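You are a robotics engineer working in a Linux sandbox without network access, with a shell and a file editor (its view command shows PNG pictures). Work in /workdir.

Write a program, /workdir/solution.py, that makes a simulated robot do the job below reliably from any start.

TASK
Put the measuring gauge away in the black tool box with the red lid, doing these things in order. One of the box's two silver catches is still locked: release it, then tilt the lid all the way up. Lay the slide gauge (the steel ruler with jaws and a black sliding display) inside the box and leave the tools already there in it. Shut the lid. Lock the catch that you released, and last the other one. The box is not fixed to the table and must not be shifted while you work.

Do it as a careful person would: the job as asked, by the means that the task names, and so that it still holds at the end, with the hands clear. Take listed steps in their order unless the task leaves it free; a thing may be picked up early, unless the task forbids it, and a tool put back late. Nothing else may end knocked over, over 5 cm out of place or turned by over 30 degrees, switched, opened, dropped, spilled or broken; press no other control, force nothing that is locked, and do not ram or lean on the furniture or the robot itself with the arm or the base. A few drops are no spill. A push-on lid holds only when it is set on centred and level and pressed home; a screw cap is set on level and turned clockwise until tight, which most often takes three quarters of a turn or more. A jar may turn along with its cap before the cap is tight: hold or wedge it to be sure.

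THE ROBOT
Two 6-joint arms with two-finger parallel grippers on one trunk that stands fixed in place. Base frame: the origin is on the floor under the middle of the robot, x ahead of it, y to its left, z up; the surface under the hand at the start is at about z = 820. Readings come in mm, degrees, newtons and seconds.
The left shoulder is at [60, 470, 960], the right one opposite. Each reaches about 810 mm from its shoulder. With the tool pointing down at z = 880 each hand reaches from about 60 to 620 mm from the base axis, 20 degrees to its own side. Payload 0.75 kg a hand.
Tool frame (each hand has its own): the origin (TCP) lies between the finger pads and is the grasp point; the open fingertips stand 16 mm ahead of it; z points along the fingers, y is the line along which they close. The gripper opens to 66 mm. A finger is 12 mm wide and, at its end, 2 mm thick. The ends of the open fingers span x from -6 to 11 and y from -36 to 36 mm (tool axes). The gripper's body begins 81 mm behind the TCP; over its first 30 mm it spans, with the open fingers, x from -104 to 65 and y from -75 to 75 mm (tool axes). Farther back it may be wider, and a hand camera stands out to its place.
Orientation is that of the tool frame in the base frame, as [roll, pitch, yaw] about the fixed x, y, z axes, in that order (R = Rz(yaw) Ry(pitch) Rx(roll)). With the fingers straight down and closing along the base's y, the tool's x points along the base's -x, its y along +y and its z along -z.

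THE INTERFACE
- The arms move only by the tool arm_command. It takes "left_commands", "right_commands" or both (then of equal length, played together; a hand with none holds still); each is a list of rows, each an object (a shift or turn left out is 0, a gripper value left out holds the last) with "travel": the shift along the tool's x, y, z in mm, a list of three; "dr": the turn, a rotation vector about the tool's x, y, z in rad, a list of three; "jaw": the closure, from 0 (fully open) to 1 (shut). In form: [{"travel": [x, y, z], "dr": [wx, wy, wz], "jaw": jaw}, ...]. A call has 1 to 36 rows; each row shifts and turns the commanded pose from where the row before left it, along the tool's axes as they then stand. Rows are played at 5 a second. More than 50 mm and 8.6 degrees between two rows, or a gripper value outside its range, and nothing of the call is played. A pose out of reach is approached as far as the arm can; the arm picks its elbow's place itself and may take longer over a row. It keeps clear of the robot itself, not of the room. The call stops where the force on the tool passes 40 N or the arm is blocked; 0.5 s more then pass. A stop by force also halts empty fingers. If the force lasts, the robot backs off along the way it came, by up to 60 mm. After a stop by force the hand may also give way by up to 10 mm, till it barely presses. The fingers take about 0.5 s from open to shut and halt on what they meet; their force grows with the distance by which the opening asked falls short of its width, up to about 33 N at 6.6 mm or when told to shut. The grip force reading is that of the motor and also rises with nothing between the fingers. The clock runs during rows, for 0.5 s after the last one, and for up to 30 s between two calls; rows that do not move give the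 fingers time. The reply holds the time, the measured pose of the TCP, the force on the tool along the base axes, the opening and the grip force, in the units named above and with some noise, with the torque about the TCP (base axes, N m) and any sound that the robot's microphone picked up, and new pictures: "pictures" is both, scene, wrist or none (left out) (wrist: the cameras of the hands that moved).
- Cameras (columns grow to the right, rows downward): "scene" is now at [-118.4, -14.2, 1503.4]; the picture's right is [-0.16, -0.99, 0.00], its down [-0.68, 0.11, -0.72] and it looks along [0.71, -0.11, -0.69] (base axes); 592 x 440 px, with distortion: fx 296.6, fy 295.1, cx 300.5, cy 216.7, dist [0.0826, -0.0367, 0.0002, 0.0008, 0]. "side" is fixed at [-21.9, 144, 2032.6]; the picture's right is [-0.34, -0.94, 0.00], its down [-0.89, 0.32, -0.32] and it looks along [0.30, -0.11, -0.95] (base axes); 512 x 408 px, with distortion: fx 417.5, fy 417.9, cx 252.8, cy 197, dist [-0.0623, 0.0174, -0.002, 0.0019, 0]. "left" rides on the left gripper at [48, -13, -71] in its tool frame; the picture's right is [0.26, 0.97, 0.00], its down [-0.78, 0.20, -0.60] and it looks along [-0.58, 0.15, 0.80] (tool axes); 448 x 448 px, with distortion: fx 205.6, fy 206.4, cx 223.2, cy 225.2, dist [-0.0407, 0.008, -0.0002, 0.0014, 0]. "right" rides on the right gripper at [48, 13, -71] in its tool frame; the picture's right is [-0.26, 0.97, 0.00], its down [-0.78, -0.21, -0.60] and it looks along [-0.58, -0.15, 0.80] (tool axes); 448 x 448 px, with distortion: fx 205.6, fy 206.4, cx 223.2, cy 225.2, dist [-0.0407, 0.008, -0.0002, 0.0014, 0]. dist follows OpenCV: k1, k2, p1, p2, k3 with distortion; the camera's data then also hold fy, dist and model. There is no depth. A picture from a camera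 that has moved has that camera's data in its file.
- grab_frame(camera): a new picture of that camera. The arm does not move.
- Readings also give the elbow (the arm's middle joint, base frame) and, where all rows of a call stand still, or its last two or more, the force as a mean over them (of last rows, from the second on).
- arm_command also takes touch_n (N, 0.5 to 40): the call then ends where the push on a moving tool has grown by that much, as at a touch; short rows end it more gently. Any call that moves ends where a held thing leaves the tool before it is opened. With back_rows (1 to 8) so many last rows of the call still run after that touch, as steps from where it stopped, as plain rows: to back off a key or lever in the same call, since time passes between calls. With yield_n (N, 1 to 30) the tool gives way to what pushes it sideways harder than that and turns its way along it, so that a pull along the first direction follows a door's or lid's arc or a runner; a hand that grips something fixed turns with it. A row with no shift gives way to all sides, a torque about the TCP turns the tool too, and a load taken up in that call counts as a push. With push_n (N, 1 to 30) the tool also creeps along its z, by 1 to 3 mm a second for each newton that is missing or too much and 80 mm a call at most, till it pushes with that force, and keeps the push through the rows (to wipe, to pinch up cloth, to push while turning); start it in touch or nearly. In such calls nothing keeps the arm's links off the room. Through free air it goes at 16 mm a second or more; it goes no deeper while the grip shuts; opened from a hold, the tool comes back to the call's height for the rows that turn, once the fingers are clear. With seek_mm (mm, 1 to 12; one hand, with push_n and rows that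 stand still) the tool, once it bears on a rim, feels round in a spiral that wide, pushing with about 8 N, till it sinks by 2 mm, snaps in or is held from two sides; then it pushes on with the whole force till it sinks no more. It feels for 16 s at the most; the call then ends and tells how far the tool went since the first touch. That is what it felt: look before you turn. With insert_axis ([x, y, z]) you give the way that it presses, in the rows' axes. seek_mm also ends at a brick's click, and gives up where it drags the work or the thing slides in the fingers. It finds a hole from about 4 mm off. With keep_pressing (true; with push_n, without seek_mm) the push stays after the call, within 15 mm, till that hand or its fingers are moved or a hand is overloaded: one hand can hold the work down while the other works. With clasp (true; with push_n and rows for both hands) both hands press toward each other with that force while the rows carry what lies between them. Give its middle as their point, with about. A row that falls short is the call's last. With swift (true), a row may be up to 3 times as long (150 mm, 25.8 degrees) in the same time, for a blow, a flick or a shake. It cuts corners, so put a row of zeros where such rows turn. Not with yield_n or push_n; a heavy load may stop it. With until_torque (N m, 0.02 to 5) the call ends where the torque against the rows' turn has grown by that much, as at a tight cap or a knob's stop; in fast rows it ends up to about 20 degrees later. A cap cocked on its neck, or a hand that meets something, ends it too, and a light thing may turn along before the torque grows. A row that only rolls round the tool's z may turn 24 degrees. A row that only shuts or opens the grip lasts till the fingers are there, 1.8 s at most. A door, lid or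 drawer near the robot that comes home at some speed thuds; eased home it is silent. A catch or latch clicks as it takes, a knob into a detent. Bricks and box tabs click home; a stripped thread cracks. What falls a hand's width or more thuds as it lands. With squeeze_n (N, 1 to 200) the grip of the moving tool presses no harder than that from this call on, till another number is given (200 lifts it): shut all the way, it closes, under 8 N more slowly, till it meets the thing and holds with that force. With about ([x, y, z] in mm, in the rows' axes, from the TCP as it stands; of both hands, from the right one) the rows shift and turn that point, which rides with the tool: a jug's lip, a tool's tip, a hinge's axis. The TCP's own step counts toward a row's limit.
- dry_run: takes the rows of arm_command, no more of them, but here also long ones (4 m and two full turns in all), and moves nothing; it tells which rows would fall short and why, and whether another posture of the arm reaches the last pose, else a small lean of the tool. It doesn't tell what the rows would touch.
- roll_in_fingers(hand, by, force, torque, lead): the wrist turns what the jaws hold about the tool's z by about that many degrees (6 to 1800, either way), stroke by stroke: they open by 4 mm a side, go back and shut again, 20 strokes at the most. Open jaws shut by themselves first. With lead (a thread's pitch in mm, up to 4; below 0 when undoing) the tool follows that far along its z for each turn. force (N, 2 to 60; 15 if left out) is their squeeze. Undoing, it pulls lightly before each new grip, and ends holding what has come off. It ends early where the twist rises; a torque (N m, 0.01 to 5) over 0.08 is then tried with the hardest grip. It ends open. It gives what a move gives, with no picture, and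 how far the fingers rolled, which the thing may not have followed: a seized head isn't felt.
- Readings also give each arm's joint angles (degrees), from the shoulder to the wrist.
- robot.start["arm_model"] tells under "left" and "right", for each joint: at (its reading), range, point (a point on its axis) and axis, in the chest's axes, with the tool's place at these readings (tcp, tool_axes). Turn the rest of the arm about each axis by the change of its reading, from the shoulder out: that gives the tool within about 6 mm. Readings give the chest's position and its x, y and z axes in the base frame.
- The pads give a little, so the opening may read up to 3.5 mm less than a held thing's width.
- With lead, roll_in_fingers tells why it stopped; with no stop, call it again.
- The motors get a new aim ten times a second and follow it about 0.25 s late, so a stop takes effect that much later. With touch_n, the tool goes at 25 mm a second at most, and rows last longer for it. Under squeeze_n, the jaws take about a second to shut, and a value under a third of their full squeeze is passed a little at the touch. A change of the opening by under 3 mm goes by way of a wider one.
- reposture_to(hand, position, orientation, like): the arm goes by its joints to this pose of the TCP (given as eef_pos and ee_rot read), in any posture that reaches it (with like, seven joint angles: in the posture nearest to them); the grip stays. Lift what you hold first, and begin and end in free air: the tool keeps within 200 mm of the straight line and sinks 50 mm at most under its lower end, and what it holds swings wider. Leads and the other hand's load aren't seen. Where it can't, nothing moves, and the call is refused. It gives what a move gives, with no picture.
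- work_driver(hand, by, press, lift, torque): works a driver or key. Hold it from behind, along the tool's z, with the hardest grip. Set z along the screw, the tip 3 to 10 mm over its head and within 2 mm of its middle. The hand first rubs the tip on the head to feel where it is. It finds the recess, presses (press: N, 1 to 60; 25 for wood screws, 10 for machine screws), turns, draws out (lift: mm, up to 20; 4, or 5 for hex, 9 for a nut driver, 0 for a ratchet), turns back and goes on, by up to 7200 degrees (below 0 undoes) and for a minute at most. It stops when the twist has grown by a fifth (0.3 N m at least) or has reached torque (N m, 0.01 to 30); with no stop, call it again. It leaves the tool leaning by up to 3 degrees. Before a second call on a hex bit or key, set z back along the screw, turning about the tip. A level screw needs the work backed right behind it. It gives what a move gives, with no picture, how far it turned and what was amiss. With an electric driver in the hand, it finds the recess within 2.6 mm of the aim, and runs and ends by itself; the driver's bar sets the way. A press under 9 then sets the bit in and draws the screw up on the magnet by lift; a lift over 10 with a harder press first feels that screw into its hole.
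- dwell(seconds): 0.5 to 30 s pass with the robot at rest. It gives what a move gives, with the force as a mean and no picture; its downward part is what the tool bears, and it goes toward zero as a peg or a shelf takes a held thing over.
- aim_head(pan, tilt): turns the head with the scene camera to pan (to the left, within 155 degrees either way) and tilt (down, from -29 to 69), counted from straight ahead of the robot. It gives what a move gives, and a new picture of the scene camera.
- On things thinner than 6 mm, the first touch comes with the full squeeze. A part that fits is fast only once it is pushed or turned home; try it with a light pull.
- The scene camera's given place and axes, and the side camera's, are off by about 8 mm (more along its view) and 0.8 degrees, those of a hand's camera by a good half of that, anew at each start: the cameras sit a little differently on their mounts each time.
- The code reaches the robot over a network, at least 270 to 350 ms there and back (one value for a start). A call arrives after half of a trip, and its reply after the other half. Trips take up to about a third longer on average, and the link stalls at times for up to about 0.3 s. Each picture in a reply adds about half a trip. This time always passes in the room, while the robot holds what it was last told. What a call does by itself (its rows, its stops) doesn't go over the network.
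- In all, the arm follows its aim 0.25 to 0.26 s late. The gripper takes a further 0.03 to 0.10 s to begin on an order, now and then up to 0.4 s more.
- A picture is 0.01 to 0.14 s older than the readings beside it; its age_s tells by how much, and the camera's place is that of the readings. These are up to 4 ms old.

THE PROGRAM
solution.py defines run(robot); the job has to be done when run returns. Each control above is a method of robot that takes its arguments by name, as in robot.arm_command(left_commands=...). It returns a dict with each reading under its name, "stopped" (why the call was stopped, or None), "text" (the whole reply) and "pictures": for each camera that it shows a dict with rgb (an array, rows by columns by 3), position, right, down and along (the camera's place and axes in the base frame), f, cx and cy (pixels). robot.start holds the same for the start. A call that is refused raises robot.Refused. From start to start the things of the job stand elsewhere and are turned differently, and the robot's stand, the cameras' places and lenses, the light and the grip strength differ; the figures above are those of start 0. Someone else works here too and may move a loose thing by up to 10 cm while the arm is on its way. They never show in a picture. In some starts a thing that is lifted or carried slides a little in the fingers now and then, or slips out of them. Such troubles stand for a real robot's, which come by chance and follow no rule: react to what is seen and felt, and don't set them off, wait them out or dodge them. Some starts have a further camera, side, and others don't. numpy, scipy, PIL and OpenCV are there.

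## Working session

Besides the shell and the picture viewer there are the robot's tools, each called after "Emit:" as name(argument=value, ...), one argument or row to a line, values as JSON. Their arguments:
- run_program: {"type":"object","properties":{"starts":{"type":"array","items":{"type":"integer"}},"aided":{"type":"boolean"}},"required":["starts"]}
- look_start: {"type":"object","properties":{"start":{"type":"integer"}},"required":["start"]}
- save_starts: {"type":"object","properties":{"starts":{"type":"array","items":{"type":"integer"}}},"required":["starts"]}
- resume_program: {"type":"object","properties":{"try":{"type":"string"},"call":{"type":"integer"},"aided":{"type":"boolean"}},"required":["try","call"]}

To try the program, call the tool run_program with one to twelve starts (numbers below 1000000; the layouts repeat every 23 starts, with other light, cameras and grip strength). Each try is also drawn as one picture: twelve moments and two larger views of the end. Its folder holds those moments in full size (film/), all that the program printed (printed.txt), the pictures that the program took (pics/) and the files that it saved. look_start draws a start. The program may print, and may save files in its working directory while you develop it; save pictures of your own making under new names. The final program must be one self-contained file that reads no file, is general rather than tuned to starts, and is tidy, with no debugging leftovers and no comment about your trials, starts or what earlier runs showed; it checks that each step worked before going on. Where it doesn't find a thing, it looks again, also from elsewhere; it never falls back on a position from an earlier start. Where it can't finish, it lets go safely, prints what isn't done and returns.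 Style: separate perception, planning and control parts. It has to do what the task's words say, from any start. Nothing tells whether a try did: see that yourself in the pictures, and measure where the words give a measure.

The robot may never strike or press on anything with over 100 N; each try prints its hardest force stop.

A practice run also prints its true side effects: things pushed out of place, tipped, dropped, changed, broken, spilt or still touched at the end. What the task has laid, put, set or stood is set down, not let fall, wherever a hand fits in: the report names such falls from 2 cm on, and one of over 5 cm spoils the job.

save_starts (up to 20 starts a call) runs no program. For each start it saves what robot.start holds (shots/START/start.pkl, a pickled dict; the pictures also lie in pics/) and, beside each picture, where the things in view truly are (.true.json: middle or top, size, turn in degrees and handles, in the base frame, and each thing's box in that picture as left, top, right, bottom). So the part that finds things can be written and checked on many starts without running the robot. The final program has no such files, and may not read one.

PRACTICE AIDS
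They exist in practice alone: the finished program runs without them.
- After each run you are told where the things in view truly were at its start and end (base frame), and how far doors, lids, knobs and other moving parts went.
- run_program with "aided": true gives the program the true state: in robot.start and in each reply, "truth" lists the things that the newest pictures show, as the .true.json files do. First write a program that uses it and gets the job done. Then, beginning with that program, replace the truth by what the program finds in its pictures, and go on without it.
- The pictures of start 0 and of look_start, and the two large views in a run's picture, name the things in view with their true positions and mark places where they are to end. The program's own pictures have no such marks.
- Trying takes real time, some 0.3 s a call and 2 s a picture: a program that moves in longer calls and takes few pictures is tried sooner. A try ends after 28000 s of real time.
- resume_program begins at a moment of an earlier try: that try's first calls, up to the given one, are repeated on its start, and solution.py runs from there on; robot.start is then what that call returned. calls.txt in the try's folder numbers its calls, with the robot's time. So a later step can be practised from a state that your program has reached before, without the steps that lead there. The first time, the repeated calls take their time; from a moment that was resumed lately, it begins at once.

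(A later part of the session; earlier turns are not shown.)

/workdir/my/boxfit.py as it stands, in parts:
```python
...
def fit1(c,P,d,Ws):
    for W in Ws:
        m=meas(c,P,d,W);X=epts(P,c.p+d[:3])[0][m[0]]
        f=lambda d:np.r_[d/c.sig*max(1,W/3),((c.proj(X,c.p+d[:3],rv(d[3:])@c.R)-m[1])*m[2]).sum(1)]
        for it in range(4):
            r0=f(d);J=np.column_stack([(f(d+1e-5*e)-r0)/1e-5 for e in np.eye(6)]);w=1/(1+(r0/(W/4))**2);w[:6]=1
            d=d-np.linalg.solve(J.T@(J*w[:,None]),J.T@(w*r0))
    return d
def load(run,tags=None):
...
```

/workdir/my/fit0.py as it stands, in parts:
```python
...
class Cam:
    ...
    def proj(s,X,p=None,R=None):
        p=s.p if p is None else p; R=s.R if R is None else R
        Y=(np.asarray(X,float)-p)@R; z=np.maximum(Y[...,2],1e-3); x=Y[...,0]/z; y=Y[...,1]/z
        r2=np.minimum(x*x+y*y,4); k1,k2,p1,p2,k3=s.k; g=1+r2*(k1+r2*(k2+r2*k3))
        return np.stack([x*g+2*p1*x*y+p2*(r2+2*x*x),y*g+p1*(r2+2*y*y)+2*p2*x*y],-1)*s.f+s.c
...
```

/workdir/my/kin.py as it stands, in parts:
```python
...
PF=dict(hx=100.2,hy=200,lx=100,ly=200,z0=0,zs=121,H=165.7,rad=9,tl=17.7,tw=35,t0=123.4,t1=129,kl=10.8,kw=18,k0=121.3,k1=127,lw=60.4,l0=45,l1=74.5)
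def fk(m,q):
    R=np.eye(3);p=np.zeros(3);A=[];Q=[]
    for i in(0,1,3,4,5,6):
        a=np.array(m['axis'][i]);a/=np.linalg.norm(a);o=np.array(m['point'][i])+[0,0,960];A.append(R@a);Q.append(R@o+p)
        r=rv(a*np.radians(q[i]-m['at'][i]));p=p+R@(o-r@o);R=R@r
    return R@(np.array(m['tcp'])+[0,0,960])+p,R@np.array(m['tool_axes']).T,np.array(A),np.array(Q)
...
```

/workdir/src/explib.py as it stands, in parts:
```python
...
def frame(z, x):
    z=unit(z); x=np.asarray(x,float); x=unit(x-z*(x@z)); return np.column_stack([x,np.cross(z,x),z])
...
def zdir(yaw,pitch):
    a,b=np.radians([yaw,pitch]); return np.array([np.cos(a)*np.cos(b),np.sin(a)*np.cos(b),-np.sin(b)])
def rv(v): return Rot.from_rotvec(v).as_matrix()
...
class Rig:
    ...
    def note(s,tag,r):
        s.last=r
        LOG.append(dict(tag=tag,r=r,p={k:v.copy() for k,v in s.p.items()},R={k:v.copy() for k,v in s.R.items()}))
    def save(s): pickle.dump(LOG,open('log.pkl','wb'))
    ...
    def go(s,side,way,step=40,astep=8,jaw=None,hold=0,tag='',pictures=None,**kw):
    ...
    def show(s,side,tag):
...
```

```bash
kill -- -$(cat /tmp/bash_jobs.1000/0175d0f10b81/pid); cd /workdir; cat > my/trk.py <<'E'
import sys;sys.path.insert(0,'my')
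from kin import *
for run in sys.argv[1:]:
    L=pickle.load(open(f'runs/{run}/log.pkl','rb'));am=L[0]['r']['arm_model']
    for a,e in zip(L,L[1:]):
        for k in('left','right'):
            if k not in e['r']['pictures'] and e['tag']!='still':continue
            r=e['r'];q=np.array(r[k+'_joint angles']);p,R,A,Q=fk(am[k],q);J=np.c_[np.cross(A,p-Q),A].T
            err=np.r_[p-e['p'][k],Rot.from_matrix(R@e['R'][k].T).as_rotvec()];ix=[0,1,3,4,5,6]
            print(e['tag'],k[0],'moved',(q-a['r'][k+'_joint angles'])[ix].round(0),'err',np.degrees(np.linalg.solve(J,err)).round(1),'tau',(J.T@np.r_[np.array(r[k+'_contact_force'])/1000,r[k+'_torque']]).round(1),r[k+'_torque'])
E
python3 my/trk.py 004_start4
```

```text
wall l moved [-11.   0.  -3.  34. -61. -34.] err [ 0.1 -0.6 -0.1 -0.1  0.3  0.2] tau [ 0.7 -2.4 -2.1  0.5 -0.3 -0.1] [0.09, 0.18, -0.09]
wall l moved [-0.  0.  0.  0. -0. -0.] err [ 0.  -0.5 -0.1  0.1  0.2 -0.3] tau [ 0.3 -2.6 -3.2  0.6 -1.  -0.1] [0.09, 0.22, -0.1]
wall l moved [ 0.  0.  0. -1.  0.  1.] err [ 0.1 -0.5 -0.  -0.8  0.2  0.5] tau [-0.4 -0.4  1.1 -0.3  0.7  0. ] [-0.08, -0.14, 0.02]
wall l moved [0. 0. 0. 0. 0. 0.] err [ 0.1 -0.5 -0.  -0.7  0.2  0.5] tau [ 0.2 -1.7 -0.9  0.1  0.1 -0.1] [0.14, 0.24, -0.04]
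box l moved [ 47.  19. -16.  -1.  -2.   8.] err [ 0.2 -0.4  1.  -0.5 -0.5  0.2] tau [-0.4  1.4  5.4 -0.1  3.  -0. ] [-0.17, -0.02, -0.03]
box l moved [17. 17. -9. -0. -7. 55.] err [ 0.2  0.   0.5 -0.6  0.4  0.1] tau [-0.5  2.   5.7 -0.3  4.  -0. ] [0.33, 0.1, 0.0]
box l moved [  6. -11.  37. -20. -31.  12.] err [-0.1  2.1 -0.4 -0.4  0.2 -0.2] tau [ 1.3 -0.1 -5.3 -0.3 -3.3 -0. ] [0.33, 0.21, 0.12]
box l moved [  3.  20. -30.   0.   9.  -0.] err [ 0.1  0.5  0.2 -0.6  0.2  0.2] tau [-2.2  2.2  6.2  0.1  3.9  0. ] [-0.31, -0.19, -0.09]
box l moved [  3. -22.  46. -19. -47. -17.] err [ 0.1  1.9 -0.4 -0.4  0.7  0.4] tau [ 1.5  0.8 -4.4 -0.2 -2.3  0.1] [0.28, 0.09, 0.29]
box l moved [-30. -35.  18.  39.  16. -60.] err [ 0.8  0.8 -0.5 -1.3  0.   1.2] tau [ 0.5 -0.6 -4.7  0.2 -3.  -0. ] [-0.2, -0.33, 0.01]
box l moved [-22.  39. -54.   9.  41. -67.] err [ 0.1 -0.7  1.  -0.1 -0.2  0. ] tau [ 0.5  1.5  5.7 -0.1  3.2  0. ] [-0.24, -0.29, 0.1]
wall r moved [-11.   0.  -3.  34. -61. -34.] err [ 0.1 -0.6 -0.1 -0.4  0.2  0.5] tau [ 0.1 -2.7 -3.5  0.6 -1.1 -0.1] [-0.1, 0.42, 0.2]
wall r moved [-0.  0.  0.  0. -0. -1.] err [-0.1 -0.5  0.   0.1  0.1 -0.2] tau [ 0.5 -1.8 -1.8  0.4 -0.3 -0. ] [-0.03, 0.24, 0.14]
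wall r moved [-0.  0.  0.  0.  0.  0.] err [-0.2 -0.4  0.   0.1  0.5 -0.2] tau [ 0.9  0.5  2.6 -0.1  1.4  0.1] [0.12, -0.32, -0.16]
wall r moved [ 0.  0.  0. -0. -0.  0.] err [-0.2 -0.3  0.  -0.2  0.2  0.2] tau [ 0.4 -0.9  0.3  0.   0.5 -0. ] [-0.03, -0.11, -0.09]
box r moved [ 50.  26. -25.  -0.   1.  12.] err [ 0.2 -0.2  0.8 -0.4 -0.4  0.3] tau [-0.3  2.1  5.5 -0.1  2.8 -0. ] [0.39, -0.21, 0.01]
box r moved [ 15.  20. -16.  -0.  -4.  53.] err [ 0.1  0.7 -0.3 -0.5  0.4  0.1] tau [-0.3  1.2  3.7 -0.   3.  -0.1] [-0.12, 0.16, 0.05]
box r moved [  6. -15.  44. -20. -33.  12.] err [ 0.2  2.  -0.  -0.2  0.2  0.2] tau [ 0.5 -0.2 -5.2 -0.6 -3.3 -0. ] [-0.38, 0.19, -0.12]
box r moved [  2.  21. -35.   0.  12.  -2.] err [ 0.1  0.3  0.5 -0.6  0.2  0.3] tau [-1.9  2.4  6.6  0.2  4.8  0. ] [0.33, -0.21, 0.12]
box r moved [  3. -24.  52. -19. -51. -16.] err [ 0.2  2.2 -0.3 -1.   0.6  1.1] tau [ 1.7  0.6 -4.5 -0.3 -2.4  0.1] [-0.32, 0.02, -0.3]
box r moved [-24. -35.  22.  33.  11. -49.] err [ 0.4  1.4 -0.3 -1.  -0.1  0.9] tau [ 0.7 -0.2 -4.4  0.1 -2.7 -0. ] [0.08, -0.15, 0.03]
box r moved [-25.  36. -55.  14.  43. -72.] err [ 0.3  0.   0.3 -0.2 -0.   0.5] tau [0.9 1.9 5.9 0.1 3.2 0. ] [0.3, -0.32, -0.1]
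```

```bash
cd /workdir; cat > my/cat.py <<'E'
import sys;sys.path.insert(0,'my')
from kin import *
C={int(c.name.split()[1]):c for c in load('003_start0')}
def fit(i):
    c=C[i];d=fit1(c,PF,np.zeros(6),(30,25,18,12,8,8,6,6,4,3,2.5));c.p=c.p+d[:3];c.R=rv(d[3:])@c.R;return c
def pair(c,yc,a,b,ang,name,w=None):
    def f(x):
        X=np.array([[x[0],x[2],x[1]],[x[0],-x[2],x[1]]])@rv([0,-np.radians(ang),0]).T+[-102,yc,95];u=c.proj(X)
        return np.r_[u[0]-a if a else [x[2]-w],u[1]-b if b else [x[2]-w]]
    s=least_squares(f,[0,20,18]);print(name,s.x.round(1),np.abs(s.fun).max().round(1))
c=fit(9)
pair(c,110,(216,241),(188,245),0,'lip front bottom');pair(c,110,(215,247),(188,251),0,'lip front top');pair(c,110,(235,254.5),(206,257.5),0,'lip back top');pair(c,110,(242,189.5),(213.5,203),0,'plate bottom front');pair(c,110,(245.5,250),None,0,'hook back top',17)
c=fit(14)
pair(c,-110,(260,215),(236.5,201),70,'lip front top');pair(c,-110,(258.5,236),(235,227),70,'lip back top');pair(c,-110,(251.5,247),(226,241),70,'hook back top');pair(c,-110,None,(220,240),70,'hook back bottom',17);pair(c,-110,None,(231,202),70,'lip front bottom',19);pair(c,-110,None,(183,223),70,'plate bottom front',17)
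c=fit(13)
pair(c,-110,(251.5,185.5),(233.5,168),70,'lip front top');pair(c,-110,(250,200),(231,183.5),70,'lip back top');pair(c,-110,(244,208.5),(224.5,194),70,'hook back top')
E
timeout 100 python3 my/cat.py
```

```text
lip front bottom [-27.5  40.   18.9] 0.7
lip front top [-26.8  43.9  18.3] 0.0
lip back top [-10.9  44.5  18.1] 0.4
plate bottom front [-14.4  -1.3  18.5] 0.1
hook back top [-1.9 38.7 17. ] 0.0
lip front top [-27.3  43.4  19.1] 0.2
lip back top [-10.2  44.1  18.4] 0.2
hook back top [-1.  38.8 18.8] 0.5
hook back bottom [-1.4 32.7 17. ] 0.0
lip front bottom [-26.8  39.1  19. ] 0.0
plate bottom front [-12.9  -4.1  17. ] 0.0
lip front top [-26.2  44.6  18.1] 0.0
lip back top [-9.9 44.7 18.5] 0.1
hook back top [-0.6 38.9 18.1] 0.1
```

```bash
cd /workdir; python3 - <<'E'
s=open('src/explib.py').read()
s=s.replace("LOG=[]\n","LOG=[]\nOUT=open('out.txt','w')\nimport builtins\ndef print(*a): builtins.print(*a,file=OUT,flush=True)\n")
open('src/explib.py','w').write(s)
E
cat > src/e3.py <<'E'
def run(robot):
    g=Rig(robot)
    try:
        k='left';R=frame(zdir(0,70),[-1,0,0]);p=np.array([230,130,1030.])
        g.go(k,[(p+[0,0,60],R),(p,R)],hold=2,tag='still')
        for i in range(3):
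            r=robot.dwell(seconds=3);g.note('still',r);g.show(k,'dwell')
        for ax in(2,0,1):
            for s in(-3,-3,-3,-3,3,3,3,3,3,3,-20,20):
                p=p+s*np.eye(3)[ax];g.go(k,[(p,R)],step=4,tag='ax%d %+d'%(ax,s))
        g.go(k,[(p+[0,0,-20],R)],step=4,tag='touch',touch_n=3)
        g.go(k,[(g.p[k]+[0,0,-10],R)],step=4,tag='touch',touch_n=3)
        g.go(k,[(g.p[k]+[0,0,30],R)],step=4,tag='touch',touch_n=3)
        g.go(k,[([330,130,1040],R)],step=20,tag='over lid')
        g.go(k,[([330,130,1020],R)],step=4,tag='over lid')
        for z in(1010,1004,1000,996,992,988,984,980): g.go(k,[([330,130,z],R)],step=4,hold=2,tag='press')
        for i in range(2):
            r=robot.dwell(seconds=3);g.note('still',r);g.show(k,'dwell')
        g.go(k,[([330,130,1040],R),([330,130,1025],R)],step=8,tag='over lid')
        g.go(k,[([330,130,980],R)],step=4,tag='touch',touch_n=5)
        g.go(k,[([330,130,1040],R),([330,130,1025],R)],step=8,tag='over lid')
    finally: g.save()
E
cat src/explib.py src/e3.py > solution.py
```

```text
(no output)
```

Emit:
run_program(
  starts=[0],
)

```text
start 0: the program ran to its end; ended at 97 s after 58 calls; force stops 1, the hardest at 40 N; side effects: none; picture: runs/005_start0/film.png
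truly, at the start (base frame, mm): left catch middle [276.0, 130.0, 938.0], turned to 0.1 degrees (shut 0.0, open 70.0); tool box lid middle [388.0, 20.0, 978.0], turned to -0.0 degrees (shut 0.0, open 105.0); slide gauge middle [306.0, -325.0, 826.0], turned -143.0 degrees; right catch middle [262.0, -90.0, 912.0], turned to 70.0 degrees (shut 0.0, open 70.0); spray bottle trigger middle [630.0, -519.0, 1000.0], turned to -0.0 degrees (shut 0.0, open 20.0); sliding jaw middle [366.0, -302.0, 828.0], slid to 0.0 (shut 0.0, open 125.0); spray bottle middle [620.0, -490.0, 932.0], turned 110.0 degrees; folded tyre middle [598.0, 598.0, 857.0], turned -91.0 degrees
truly, at the end (base frame, mm): left catch middle [277.0, 130.0, 938.0], turned to 0.1 degrees (shut 0.0, open 70.0); tool box lid middle [388.0, 20.0, 978.0], turned to -0.0 degrees (shut 0.0, open 105.0); slide gauge middle [306.0, -325.0, 826.0], turned -143.0 degrees; right catch middle [262.0, -90.0, 912.0], turned to 70.0 degrees (shut 0.0, open 70.0); tool box middle [389.0, 20.0, 882.0], turned -90.0 degrees; spray bottle trigger middle [630.0, -519.0, 1000.0], turned to -0.0 degrees (shut 0.0, open 20.0); sliding jaw middle [366.0, -302.0, 828.0], slid to 0.0 (shut 0.0, open 125.0); spray bottle middle [620.0, -490.0, 932.0], turned 110.0 degrees; thru axle middle [660.0, 333.0, 864.0], turned -41.0 degrees
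truly, parts that move: left catch turns from 0 (shut) to 70 (open) degrees: 0.1 at the start, 0.1 to 0.1 on the way, 0.1 at the end; tool box lid turns from 0 (shut) to 105 (open) degrees: -0 at the start, -0 to -0 on the way, -0 at the end; right catch turns from 0 (shut) to 70 (open) degrees: 70 at the start, 70 to 70 on the way, 70 at the end; spray bottle trigger turns from 0 (shut) to 20 (open) degrees: -0 at the start, -0 to -0 on the way, -0 at the end; sliding jaw slides from 0 (shut) to 125 (open) mm: 0 at the start, 0 to 0 on the way, 0 at the end; red rebound knob turns from 0 (shut) to 180 (open) degrees: 0 at the start, 0 to 0 on the way, 0 at the end
```

```bash
cd /workdir; sed 's/ op .* q \[[^]]*\]//' $(ls -d runs/*_start0 | tail -1)/out.txt | sed 's/pos \[[^]]*\]//; s/,//g'
```

```text
1 still l t3.3  err [-1.7 2.7 2.8] [0.3 -0.3 0.3] F [1.0 -1.9 6.5]   
2 dwell l t7.2  err [-2.2 2.8 2.1] [0.5 -0.3 0.3] F [-0.6 0.2 5.0]   
3 dwell l t11.2  err [-2.4 2.7 1.2] [0.6 -0.3 0.2] F [0.1 1.5 2.8]   
4 dwell l t15.2  err [-2.4 2.7 0.5] [0.6 -0.3 0.2] F [-0.7 2.8 2.1]   
5 ax2 -3 l t16.3  err [-2.5 1.9 2.7] [0.4 -0.3 0.1] F [0.4 -0.7 5.4]   
6 ax2 -3 l t17.5  err [-2.1 0.7 2.1] [0.4 -0.3 0.0] F [-0.5 -1.3 6.4]   
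7 ax2 -3 l t18.7  err [-2.1 0.3 1.9] [0.4 -0.3 0.0] F [-1.1 -1.2 5.5]   
8 ax2 -3 l t19.8  err [-1.7 -0.1 1.4] [0.2 -0.4 -0.1] F [-0.7 -1.2 6.2]   
9 ax2 +3 l t20.9  err [-1.4 0.1 -1.9] [0.2 -0.4 -0.1] F [-1.0 1.2 0.3]   
10 ax2 +3 l t22.0  err [-1.7 1.7 -4.8] [0.7 -0.3 0.0] F [-2.2 4.7 -3.5]   
11 ax2 +3 l t23.2  err [-1.6 2.2 -6.8] [0.8 -0.2 0.2] F [-2.7 8.8 -6.0]   
12 ax2 +3 l t24.3  err [-1.7 2.6 -6.9] [1.1 -0.2 0.1] F [-1.6 6.5 -6.3]   
13 ax2 +3 l t25.5  err [-1.0 2.1 -7.0] [1.1 -0.3 0.1] F [-2.6 7.4 -6.3]   
14 ax2 +3 l t26.6  err [-0.9 1.5 -6.7] [1.0 -0.3 0.1] F [-1.1 7.7 -7.1]   
15 ax2 -20 l t28.5  err [-1.3 -0.1 1.6] [0.2 -0.4 -0.1] F [-0.2 -2.0 7.1]   
16 ax2 +20 l t30.5  err [0.5 1.5 -7.1] [1.0 -0.4 0.2] F [-1.0 7.9 -6.4]   
17 ax0 -3 l t31.6  err [0.6 0.9 -6.5] [1.1 -0.3 -0.1] F [0.6 5.9 -5.0]   
18 ax0 -3 l t32.7  err [0.6 -0.1 -6.2] [1.1 -0.3 0.0] F [0.7 1.1 -3.5]   
19 ax0 -3 l t33.9  err [1.1 -0.4 -6.2] [1.1 -0.3 0.0] F [2.5 -3.8 -2.0]   
20 ax0 -3 l t35.1  err [1.2 -1.6 -6.2] [1.0 -0.3 0.1] F [3.2 -9.3 2.1]   
21 ax0 +3 l t36.1  err [-1.9 -1.4 -6.3] [1.1 -0.3 0.0] F [0.7 -5.0 -0.6]   
22 ax0 +3 l t37.2  err [-2.0 0.0 -6.2] [1.2 -0.3 0.0] F [-0.1 -3.6 -0.1]   
23 ax0 +3 l t38.3  err [-2.6 1.2 -6.1] [1.4 -0.2 0.0] F [-1.7 -1.3 -1.4]   
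24 ax0 +3 l t39.4  err [-1.2 2.7 -5.6] [1.5 -0.2 0.0] F [-2.9 6.5 -5.1]   
25 ax0 +3 l t40.5  err [-2.5 2.7 -5.0] [1.4 -0.3 0.1] F [-4.0 7.6 -4.3]   
26 ax0 +3 l t41.6  err [-2.6 2.4 -3.1] [1.1 -0.3 0.0] F [-3.4 9.1 -4.3]   
27 ax0 -20 l t43.5  err [0.5 -2.2 -6.9] [0.9 -0.2 0.0] F [4.5 -9.6 2.4]   
28 ax0 +20 l t45.4  err [-1.6 2.4 -4.3] [1.0 -0.4 0.1] F [-4.2 10.5 -4.2]   
29 ax1 -3 l t46.4  err [-1.3 3.6 -3.4] [0.8 -0.4 0.1] F [-3.9 11.1 -3.7]   
30 ax1 -3 l t47.5  err [0.1 3.5 -2.9] [0.6 -0.5 0.0] F [-2.1 12.6 -6.2]   
31 ax1 -3 l t48.6  err [0.4 4.1 -2.9] [0.6 -0.5 0.0] F [-2.2 12.7 -5.5]   
32 ax1 -3 l t49.7  err [0.1 2.9 -1.9] [0.6 -0.5 0.0] F [-3.4 12.6 -6.8]   
33 ax1 +3 l t50.9  err [0.1 -0.4 -2.0] [0.6 -0.5 0.0] F [0.8 -5.2 4.7]   
34 ax1 +3 l t52.0  err [-0.3 -1.4 -5.3] [1.1 -0.3 0.0] F [0.9 -10.1 4.7]   
35 ax1 +3 l t53.1  err [-0.4 -1.8 -8.8] [1.7 -0.1 0.0] F [4.0 -14.2 4.3]   
36 ax1 +3 l t54.3  err [-0.7 -2.6 -9.3] [1.8 -0.1 0.1] F [3.5 -14.8 3.5]   
37 ax1 +3 l t55.3  err [-0.7 -1.7 -8.2] [1.7 -0.1 0.0] F [3.3 -13.6 4.0]   
38 ax1 +3 l t56.4  err [-0.6 -1.8 -8.6] [1.8 -0.1 0.1] F [2.9 -14.9 3.3]   
39 ax1 -20 l t58.4  err [0.2 3.3 -2.9] [0.6 -0.4 0.0] F [-3.4 12.8 -6.2]   
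40 ax1 +20 l t60.3  err [0.2 -1.3 -9.1] [1.7 -0.1 0.0] F [3.8 -13.6 3.5]   
41 touch l t62.2  err [-1.0 -0.4 -5.0] [1.0 -0.1 -0.1] F [0.6 -8.3 3.7]   
42 touch l t63.7  err [-1.0 -0.8 -0.1] [0.7 -0.2 -0.2] F [0.2 -4.4 5.4]   
43 touch l t65.2  err [-1.0 0.3 -30.0] [0.9 -0.2 -0.1] F [-1.6 0.1 2.0] stopped in row 3 (left hand): the force on the tool changed by as much as was asked; the commanded pose now lies on the row's line as far along as the tool got ["stopped in row 3 (left hand): the force on the tool changed by as much as was asked; the commanded pose now lies on the row's line as far along as the tool got"] 
44 over lid l t67.3  err [-0.6 2.6 1.5] [-0.3 0.0 -0.3] F [-7.4 11.7 -5.6]   
45 over lid l t69.2  err [0.1 0.2 5.4] [-0.7 0.1 -0.3] F [-0.3 -1.9 5.4]   
46 press l t71.2  err [0.2 -0.0 5.3] [-0.6 0.1 -0.2] F [0.9 -1.8 5.6]   
47 press l t73.0  err [0.6 -0.7 5.2] [-0.6 0.1 -0.1] F [1.0 -1.1 7.4]   
48 press l t74.6  err [0.6 -0.7 9.1] [-0.7 -0.2 -0.2] F [1.0 -6.1 17.7]   
49 press l t76.0  err [0.5 -0.8 13.3] [-0.8 -0.7 -0.3] F [0.8 -5.0 20.5]   
50 press l t77.5  err [0.4 -0.7 17.5] [-1.2 -0.9 -0.6] F [-2.1 -3.5 23.0]   
51 press l t79.0  err [0.4 -0.7 21.6] [-1.6 -1.2 -0.6] F [-3.1 -4.1 27.9]   
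52 press l t80.7  err [0.4 -0.7 25.7] [-1.9 -1.5 -0.6] F [-3.6 -2.8 33.1]   
53 press l t82.3  err [0.2 -0.3 30.6] [-2.3 -2.0 -0.7] F [0.4 -1.1 3.4] stopped in row 3 (left hand): the force on the tool passed its limit at 40 N (the readings are from after the stop); the commanded pose is now the measured one ['stops so far: 1 the hardest at 40 N' 'stopped in row 3 (left hand): the force on the tool passed its limit at 40 N (the readings are from after the stop); the commanded pose is now the measured one'] 
54 dwell l t86.1  err [0.1 -0.1 0.1] [0.0 -0.1 -0.0] F [0.4 -1.5 3.0]  ['stops so far: 1 the hardest at 40 N'] 
55 dwell l t90.0  err [0.3 -0.1 0.1] [0.0 -0.1 -0.1] F [0.0 -0.5 2.3]  ['stops so far: 1 the hardest at 40 N'] 
56 over lid l t92.1  err [-0.9 0.3 6.4] [-0.8 -0.4 -0.4] F [-1.2 -2.8 6.4]  ['stops so far: 1 the hardest at 40 N'] 
57 touch l t94.7  err [-1.0 0.2 29.1] [-0.5 -0.4 -0.2] F [-5.1 8.9 -4.6] stopped in row 8 (left hand): the force on the tool changed by as much as was asked; the commanded pose now lies on the row's line as far along as the tool got ['stops so far: 1 the hardest at 40 N' "stopped in row 8 (left hand): the force on the tool changed by as much as was asked; the commanded pose now lies on the row's line as far along as the tool got"] 
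58 over lid l t96.9  err [0.2 -0.4 6.8] [0.0 0.2 -0.2] F [0.2 -2.7 6.8]  ['stops so far: 1 the hardest at 40 N'] 
```

```bash
cd /workdir; sed -i "s/if k not in e\['r'\]\['pictures'\] and e\['tag'\]!='still':continue/if k=='right':continue/; s/,r\[k+'_torque'\])$/)/; s/\[ix\].round(0)/[ix].round(1)/" my/trk.py; python3 my/trk.py 005_start0 | sed -n '1p;4,16p;20p;26,32p;34,40p;44,52p' | sed 's/  */ /g'
```

```text
still l moved [ 73.8 18.5 7.7 -20. -31.4 77.7] err [ 0.4 -0.4 0. -0.4 0.8 0.5] tau [-0.1 -1.9 -2.1 -0.4 -0.1 -0. ]
still l moved [0. 0. 0. 0. 0. 0.] err [ 0.5 -0.3 0.2 -0.5 0.7 0.5] tau [-0.3 -0.8 0.2 -0. 0.7 0. ]
ax2 -3 l moved [ 0. 0. 0.2 0. -0.4 0.2] err [ 0.5 -0.4 -0.1 -0.4 0.8 0.5] tau [-0.1 -1.6 -1.5 -0.3 0.2 -0. ]
ax2 -3 l moved [ 0. 0.3 0.3 0. -0.6 0.1] err [ 0.5 -0.2 -0.2 -0.4 0.8 0.4] tau [ 0.3 -2. -1.9 -0.2 0.1 0. ]
ax2 -3 l moved [ 0. 0.2 0.5 -0.1 -0.6 0.1] err [ 0.5 -0. -0.2 -0.4 0.7 0.3] tau [ 0.5 -1.7 -1.6 0. 0.1 0. ]
ax2 -3 l moved [ 0. 0.1 0.6 0. -0.8 0.2] err [ 0.5 -0. -0.1 -0.4 0.4 0.3] tau [ 0.3 -1.9 -1.8 -0.1 0.1 0. ]
ax2 +3 l moved [ 0. 0. 0. -0.1 -0.1 0. ] err [ 0.5 0.1 0.4 -0.5 -0.2 0.5] tau [ 0.2 -0.5 -0.1 0.2 -0.1 0. ]
ax2 +3 l moved [0. 0. 0. 0. 0.5 0. ] err [ 0.5 0.2 0.9 -0.6 -0.2 0.7] tau [0. 0.7 2. 0.5 0.7 0. ]
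ax2 +3 l moved [ 0. 0. -0.2 0. 0.4 -0.1] err [ 0.5 0.3 1.1 -0.6 -0.4 0.8] tau [-0.5 1.3 3.7 0.6 1.5 0.1]
ax2 +3 l moved [ 0. 0. -0.6 0. 0.8 -0.3] err [ 0.5 0.3 1. -0.7 -0.1 0.7] tau [-0.4 1.6 3.2 0.4 1. -0. ]
ax2 +3 l moved [ 0. 0. -0.6 0. 0.5 -0.2] err [ 0.5 0.4 0.9 -0.7 -0.1 0.7] tau [-0.3 1.5 3.4 0.5 1.3 0. ]
ax2 +3 l moved [ 0. 0. -0.6 0. 0.5 -0.2] err [ 0.5 0.5 0.8 -0.7 -0.1 0.7] tau [-0.8 1.8 3.7 0.2 1.3 0. ]
ax2 -20 l moved [ 0. 0. 2.3 0. -3.1 0.8] err [ 0.5 -0.1 -0.1 -0.4 0.3 0.2] tau [ 0.3 -2.2 -2.3 -0.3 -0.1 0. ]
ax2 +20 l moved [-0.2 0.1 -2.3 0. 3. -0.9] err [ 0.3 0.6 0.8 -0.8 -0.2 0.6] tau [-0.9 1.5 3.4 0.2 1.3 -0. ]
ax0 -3 l moved [0.4 0. 0. 0. 0.1 0.5] err [ 0.1 1.1 -0. -0.6 -0.1 0.3] tau [ 0.5 -0.4 -3.3 -0.3 -2.3 -0. ]
ax0 +3 l moved [-0.5 0. -0.3 0. 0. -0.5] err [ 0.6 0.1 0.6 -0.7 0.6 0.6] tau [-0.5 1.1 3.8 0.4 2.2 0. ]
ax0 -20 l moved [2.7 0. 0.6 0. 0.1 2.8] err [ 0.2 1.2 -0. -0.5 -0.1 0.4] tau [ 0.1 -0.5 -3.5 -0.5 -2.5 -0. ]
ax0 +20 l moved [-2.8 0. -0.4 0. -0.6 -2.8] err [ 0.5 0.1 0.8 -0.7 0.1 0.6] tau [-0.5 1.1 4.2 0.5 2.6 -0. ]
ax1 -3 l moved [ 0. 0.1 -0.4 0. 0. 0. ] err [ 0.3 -0.3 1. -0.7 -0.1 0.5] tau [-0.7 0.7 4. 0.3 2.5 0. ]
ax1 -3 l moved [ 0. 0.5 -0.6 0. 0. 0. ] err [ 0.2 -0.3 1.1 -0.7 -0.2 0.4] tau [-1.4 1.3 4.7 0.1 2.5 -0. ]
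ax1 -3 l moved [ 0. 0.5 -0.6 0. 0.1 0. ] err [ 0.1 -0.4 1.1 -0.7 -0.3 0.3] tau [-1.3 0.8 4.3 0.1 2.3 -0. ]
ax1 -3 l moved [ 0.2 0.8 -1.1 0. 0.4 0.1] err [ 0.1 -0.1 0.7 -0.7 -0. 0.3] tau [-0.9 1.4 4.8 0.4 2.4 -0. ]
ax1 +3 l moved [0. 0. 0.6 0. 0. 0. ] err [ 0.5 1. -0.1 -0.6 0.3 0.5] tau [ 1.3 -0.8 -3.4 -0.1 -1.7 0. ]
ax1 +3 l moved [-0.2 0. 0.7 0. -0.1 -0.1] err [ 0.4 1.5 -0.1 -0.6 0.4 0.5] tau [ 1. -0.3 -4.4 -0.5 -2.6 0. ]
ax1 +3 l moved [ 0. -0.4 0.5 0. -0.1 0. ] err [ 0.6 1.7 -0.2 -0.6 0.4 0.6] tau [ 1.3 -0. -4.3 -0.3 -2.8 0. ]
ax1 +3 l moved [-0.2 -0.7 0.7 0. -0.1 -0.2] err [ 0.5 1.5 -0.2 -0.6 0.4 0.5] tau [ 1.1 -0.2 -4.2 -0.4 -2.5 0. ]
ax1 +3 l moved [-0.2 -0.5 0.7 0. -0.2 -0.1] err [ 0.5 1.5 -0.1 -0.6 0.4 0.5] tau [ 1.5 0.1 -4.2 -0.1 -2.7 0. ]
ax1 -20 l moved [ 0.6 1.9 -3.4 0. 0.5 0.4] err [ 0.1 -0.2 0.8 -0.6 -0.1 0.3] tau [-0.9 1.1 4.6 0.4 2.3 -0. ]
ax1 +20 l moved [-0.7 -2. 3.5 0. -0.6 -0.5] err [ 0.4 1.4 0. -0.6 0.3 0.4] tau [ 0.9 -0. -4. -0.4 -2.5 0. ]
over lid l moved [-13.4 6.2 -14.7 3. 2.7 -15.8] err [-0.2 -0.7 0.7 0.2 -0.3 -0.4] tau [-0.6 0.9 4.4 0.4 2.5 0. ]
over lid l moved [ 0. 0.6 2.2 0. -3. 0.9] err [-0.2 -0.5 -0.4 0.5 0.2 -0.7] tau [ 0.5 -1.9 -1.8 0. -0.2 0.1]
press l moved [ 0. 0.4 1.5 -0.2 -1.6 0.6] err [-0.2 -0.4 -0.5 0.5 0.3 -0.7] tau [ 0.1 -1.9 -2. -0.2 -0.2 -0. ]
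press l moved [ 0. 0.3 0.8 -0.2 -1.1 0.5] err [-0.2 -0.3 -0.6 0.5 0.3 -0.6] tau [-0.2 -2.6 -2.3 -0.4 0. -0. ]
press l moved [ 0.1 -0.1 0.2 -0.2 -0.3 0.1] err [-0.1 -0.5 -0.9 0.3 0.7 -0.7] tau [ 1. -6.5 -6.4 -0.6 -0.8 -0. ]
press l moved [ 0.1 -0.3 0.4 -0.4 -0.5 0.3] err [-0. -1. -1.1 0. 0.9 -0.7] tau [ 0.8 -7.5 -6.9 -0.9 -0.5 -0.1]
press l moved [ 0. -0.3 0.5 -0.1 -0.6 0.1] err [-0. -1.4 -1.2 0. 0.9 -0.8] tau [ 1.3 -8.6 -7. -0.8 -0. -0. ]
press l moved [ 0.1 -0.3 0.4 -0.1 -0.5 0.2] err [ 0.1 -1.9 -1.4 0. 1.1 -0.9] tau [ 1.7 -10.5 -8.5 -0.8 -0. -0. ]
press l moved [ 0. -0.2 0.3 -0.2 -0.5 0.2] err [ 0.1 -2.2 -1.7 -0.1 1.3 -0.9] tau [ 1.5 -12.6 -9.7 -1.2 0.2 -0. ]
```

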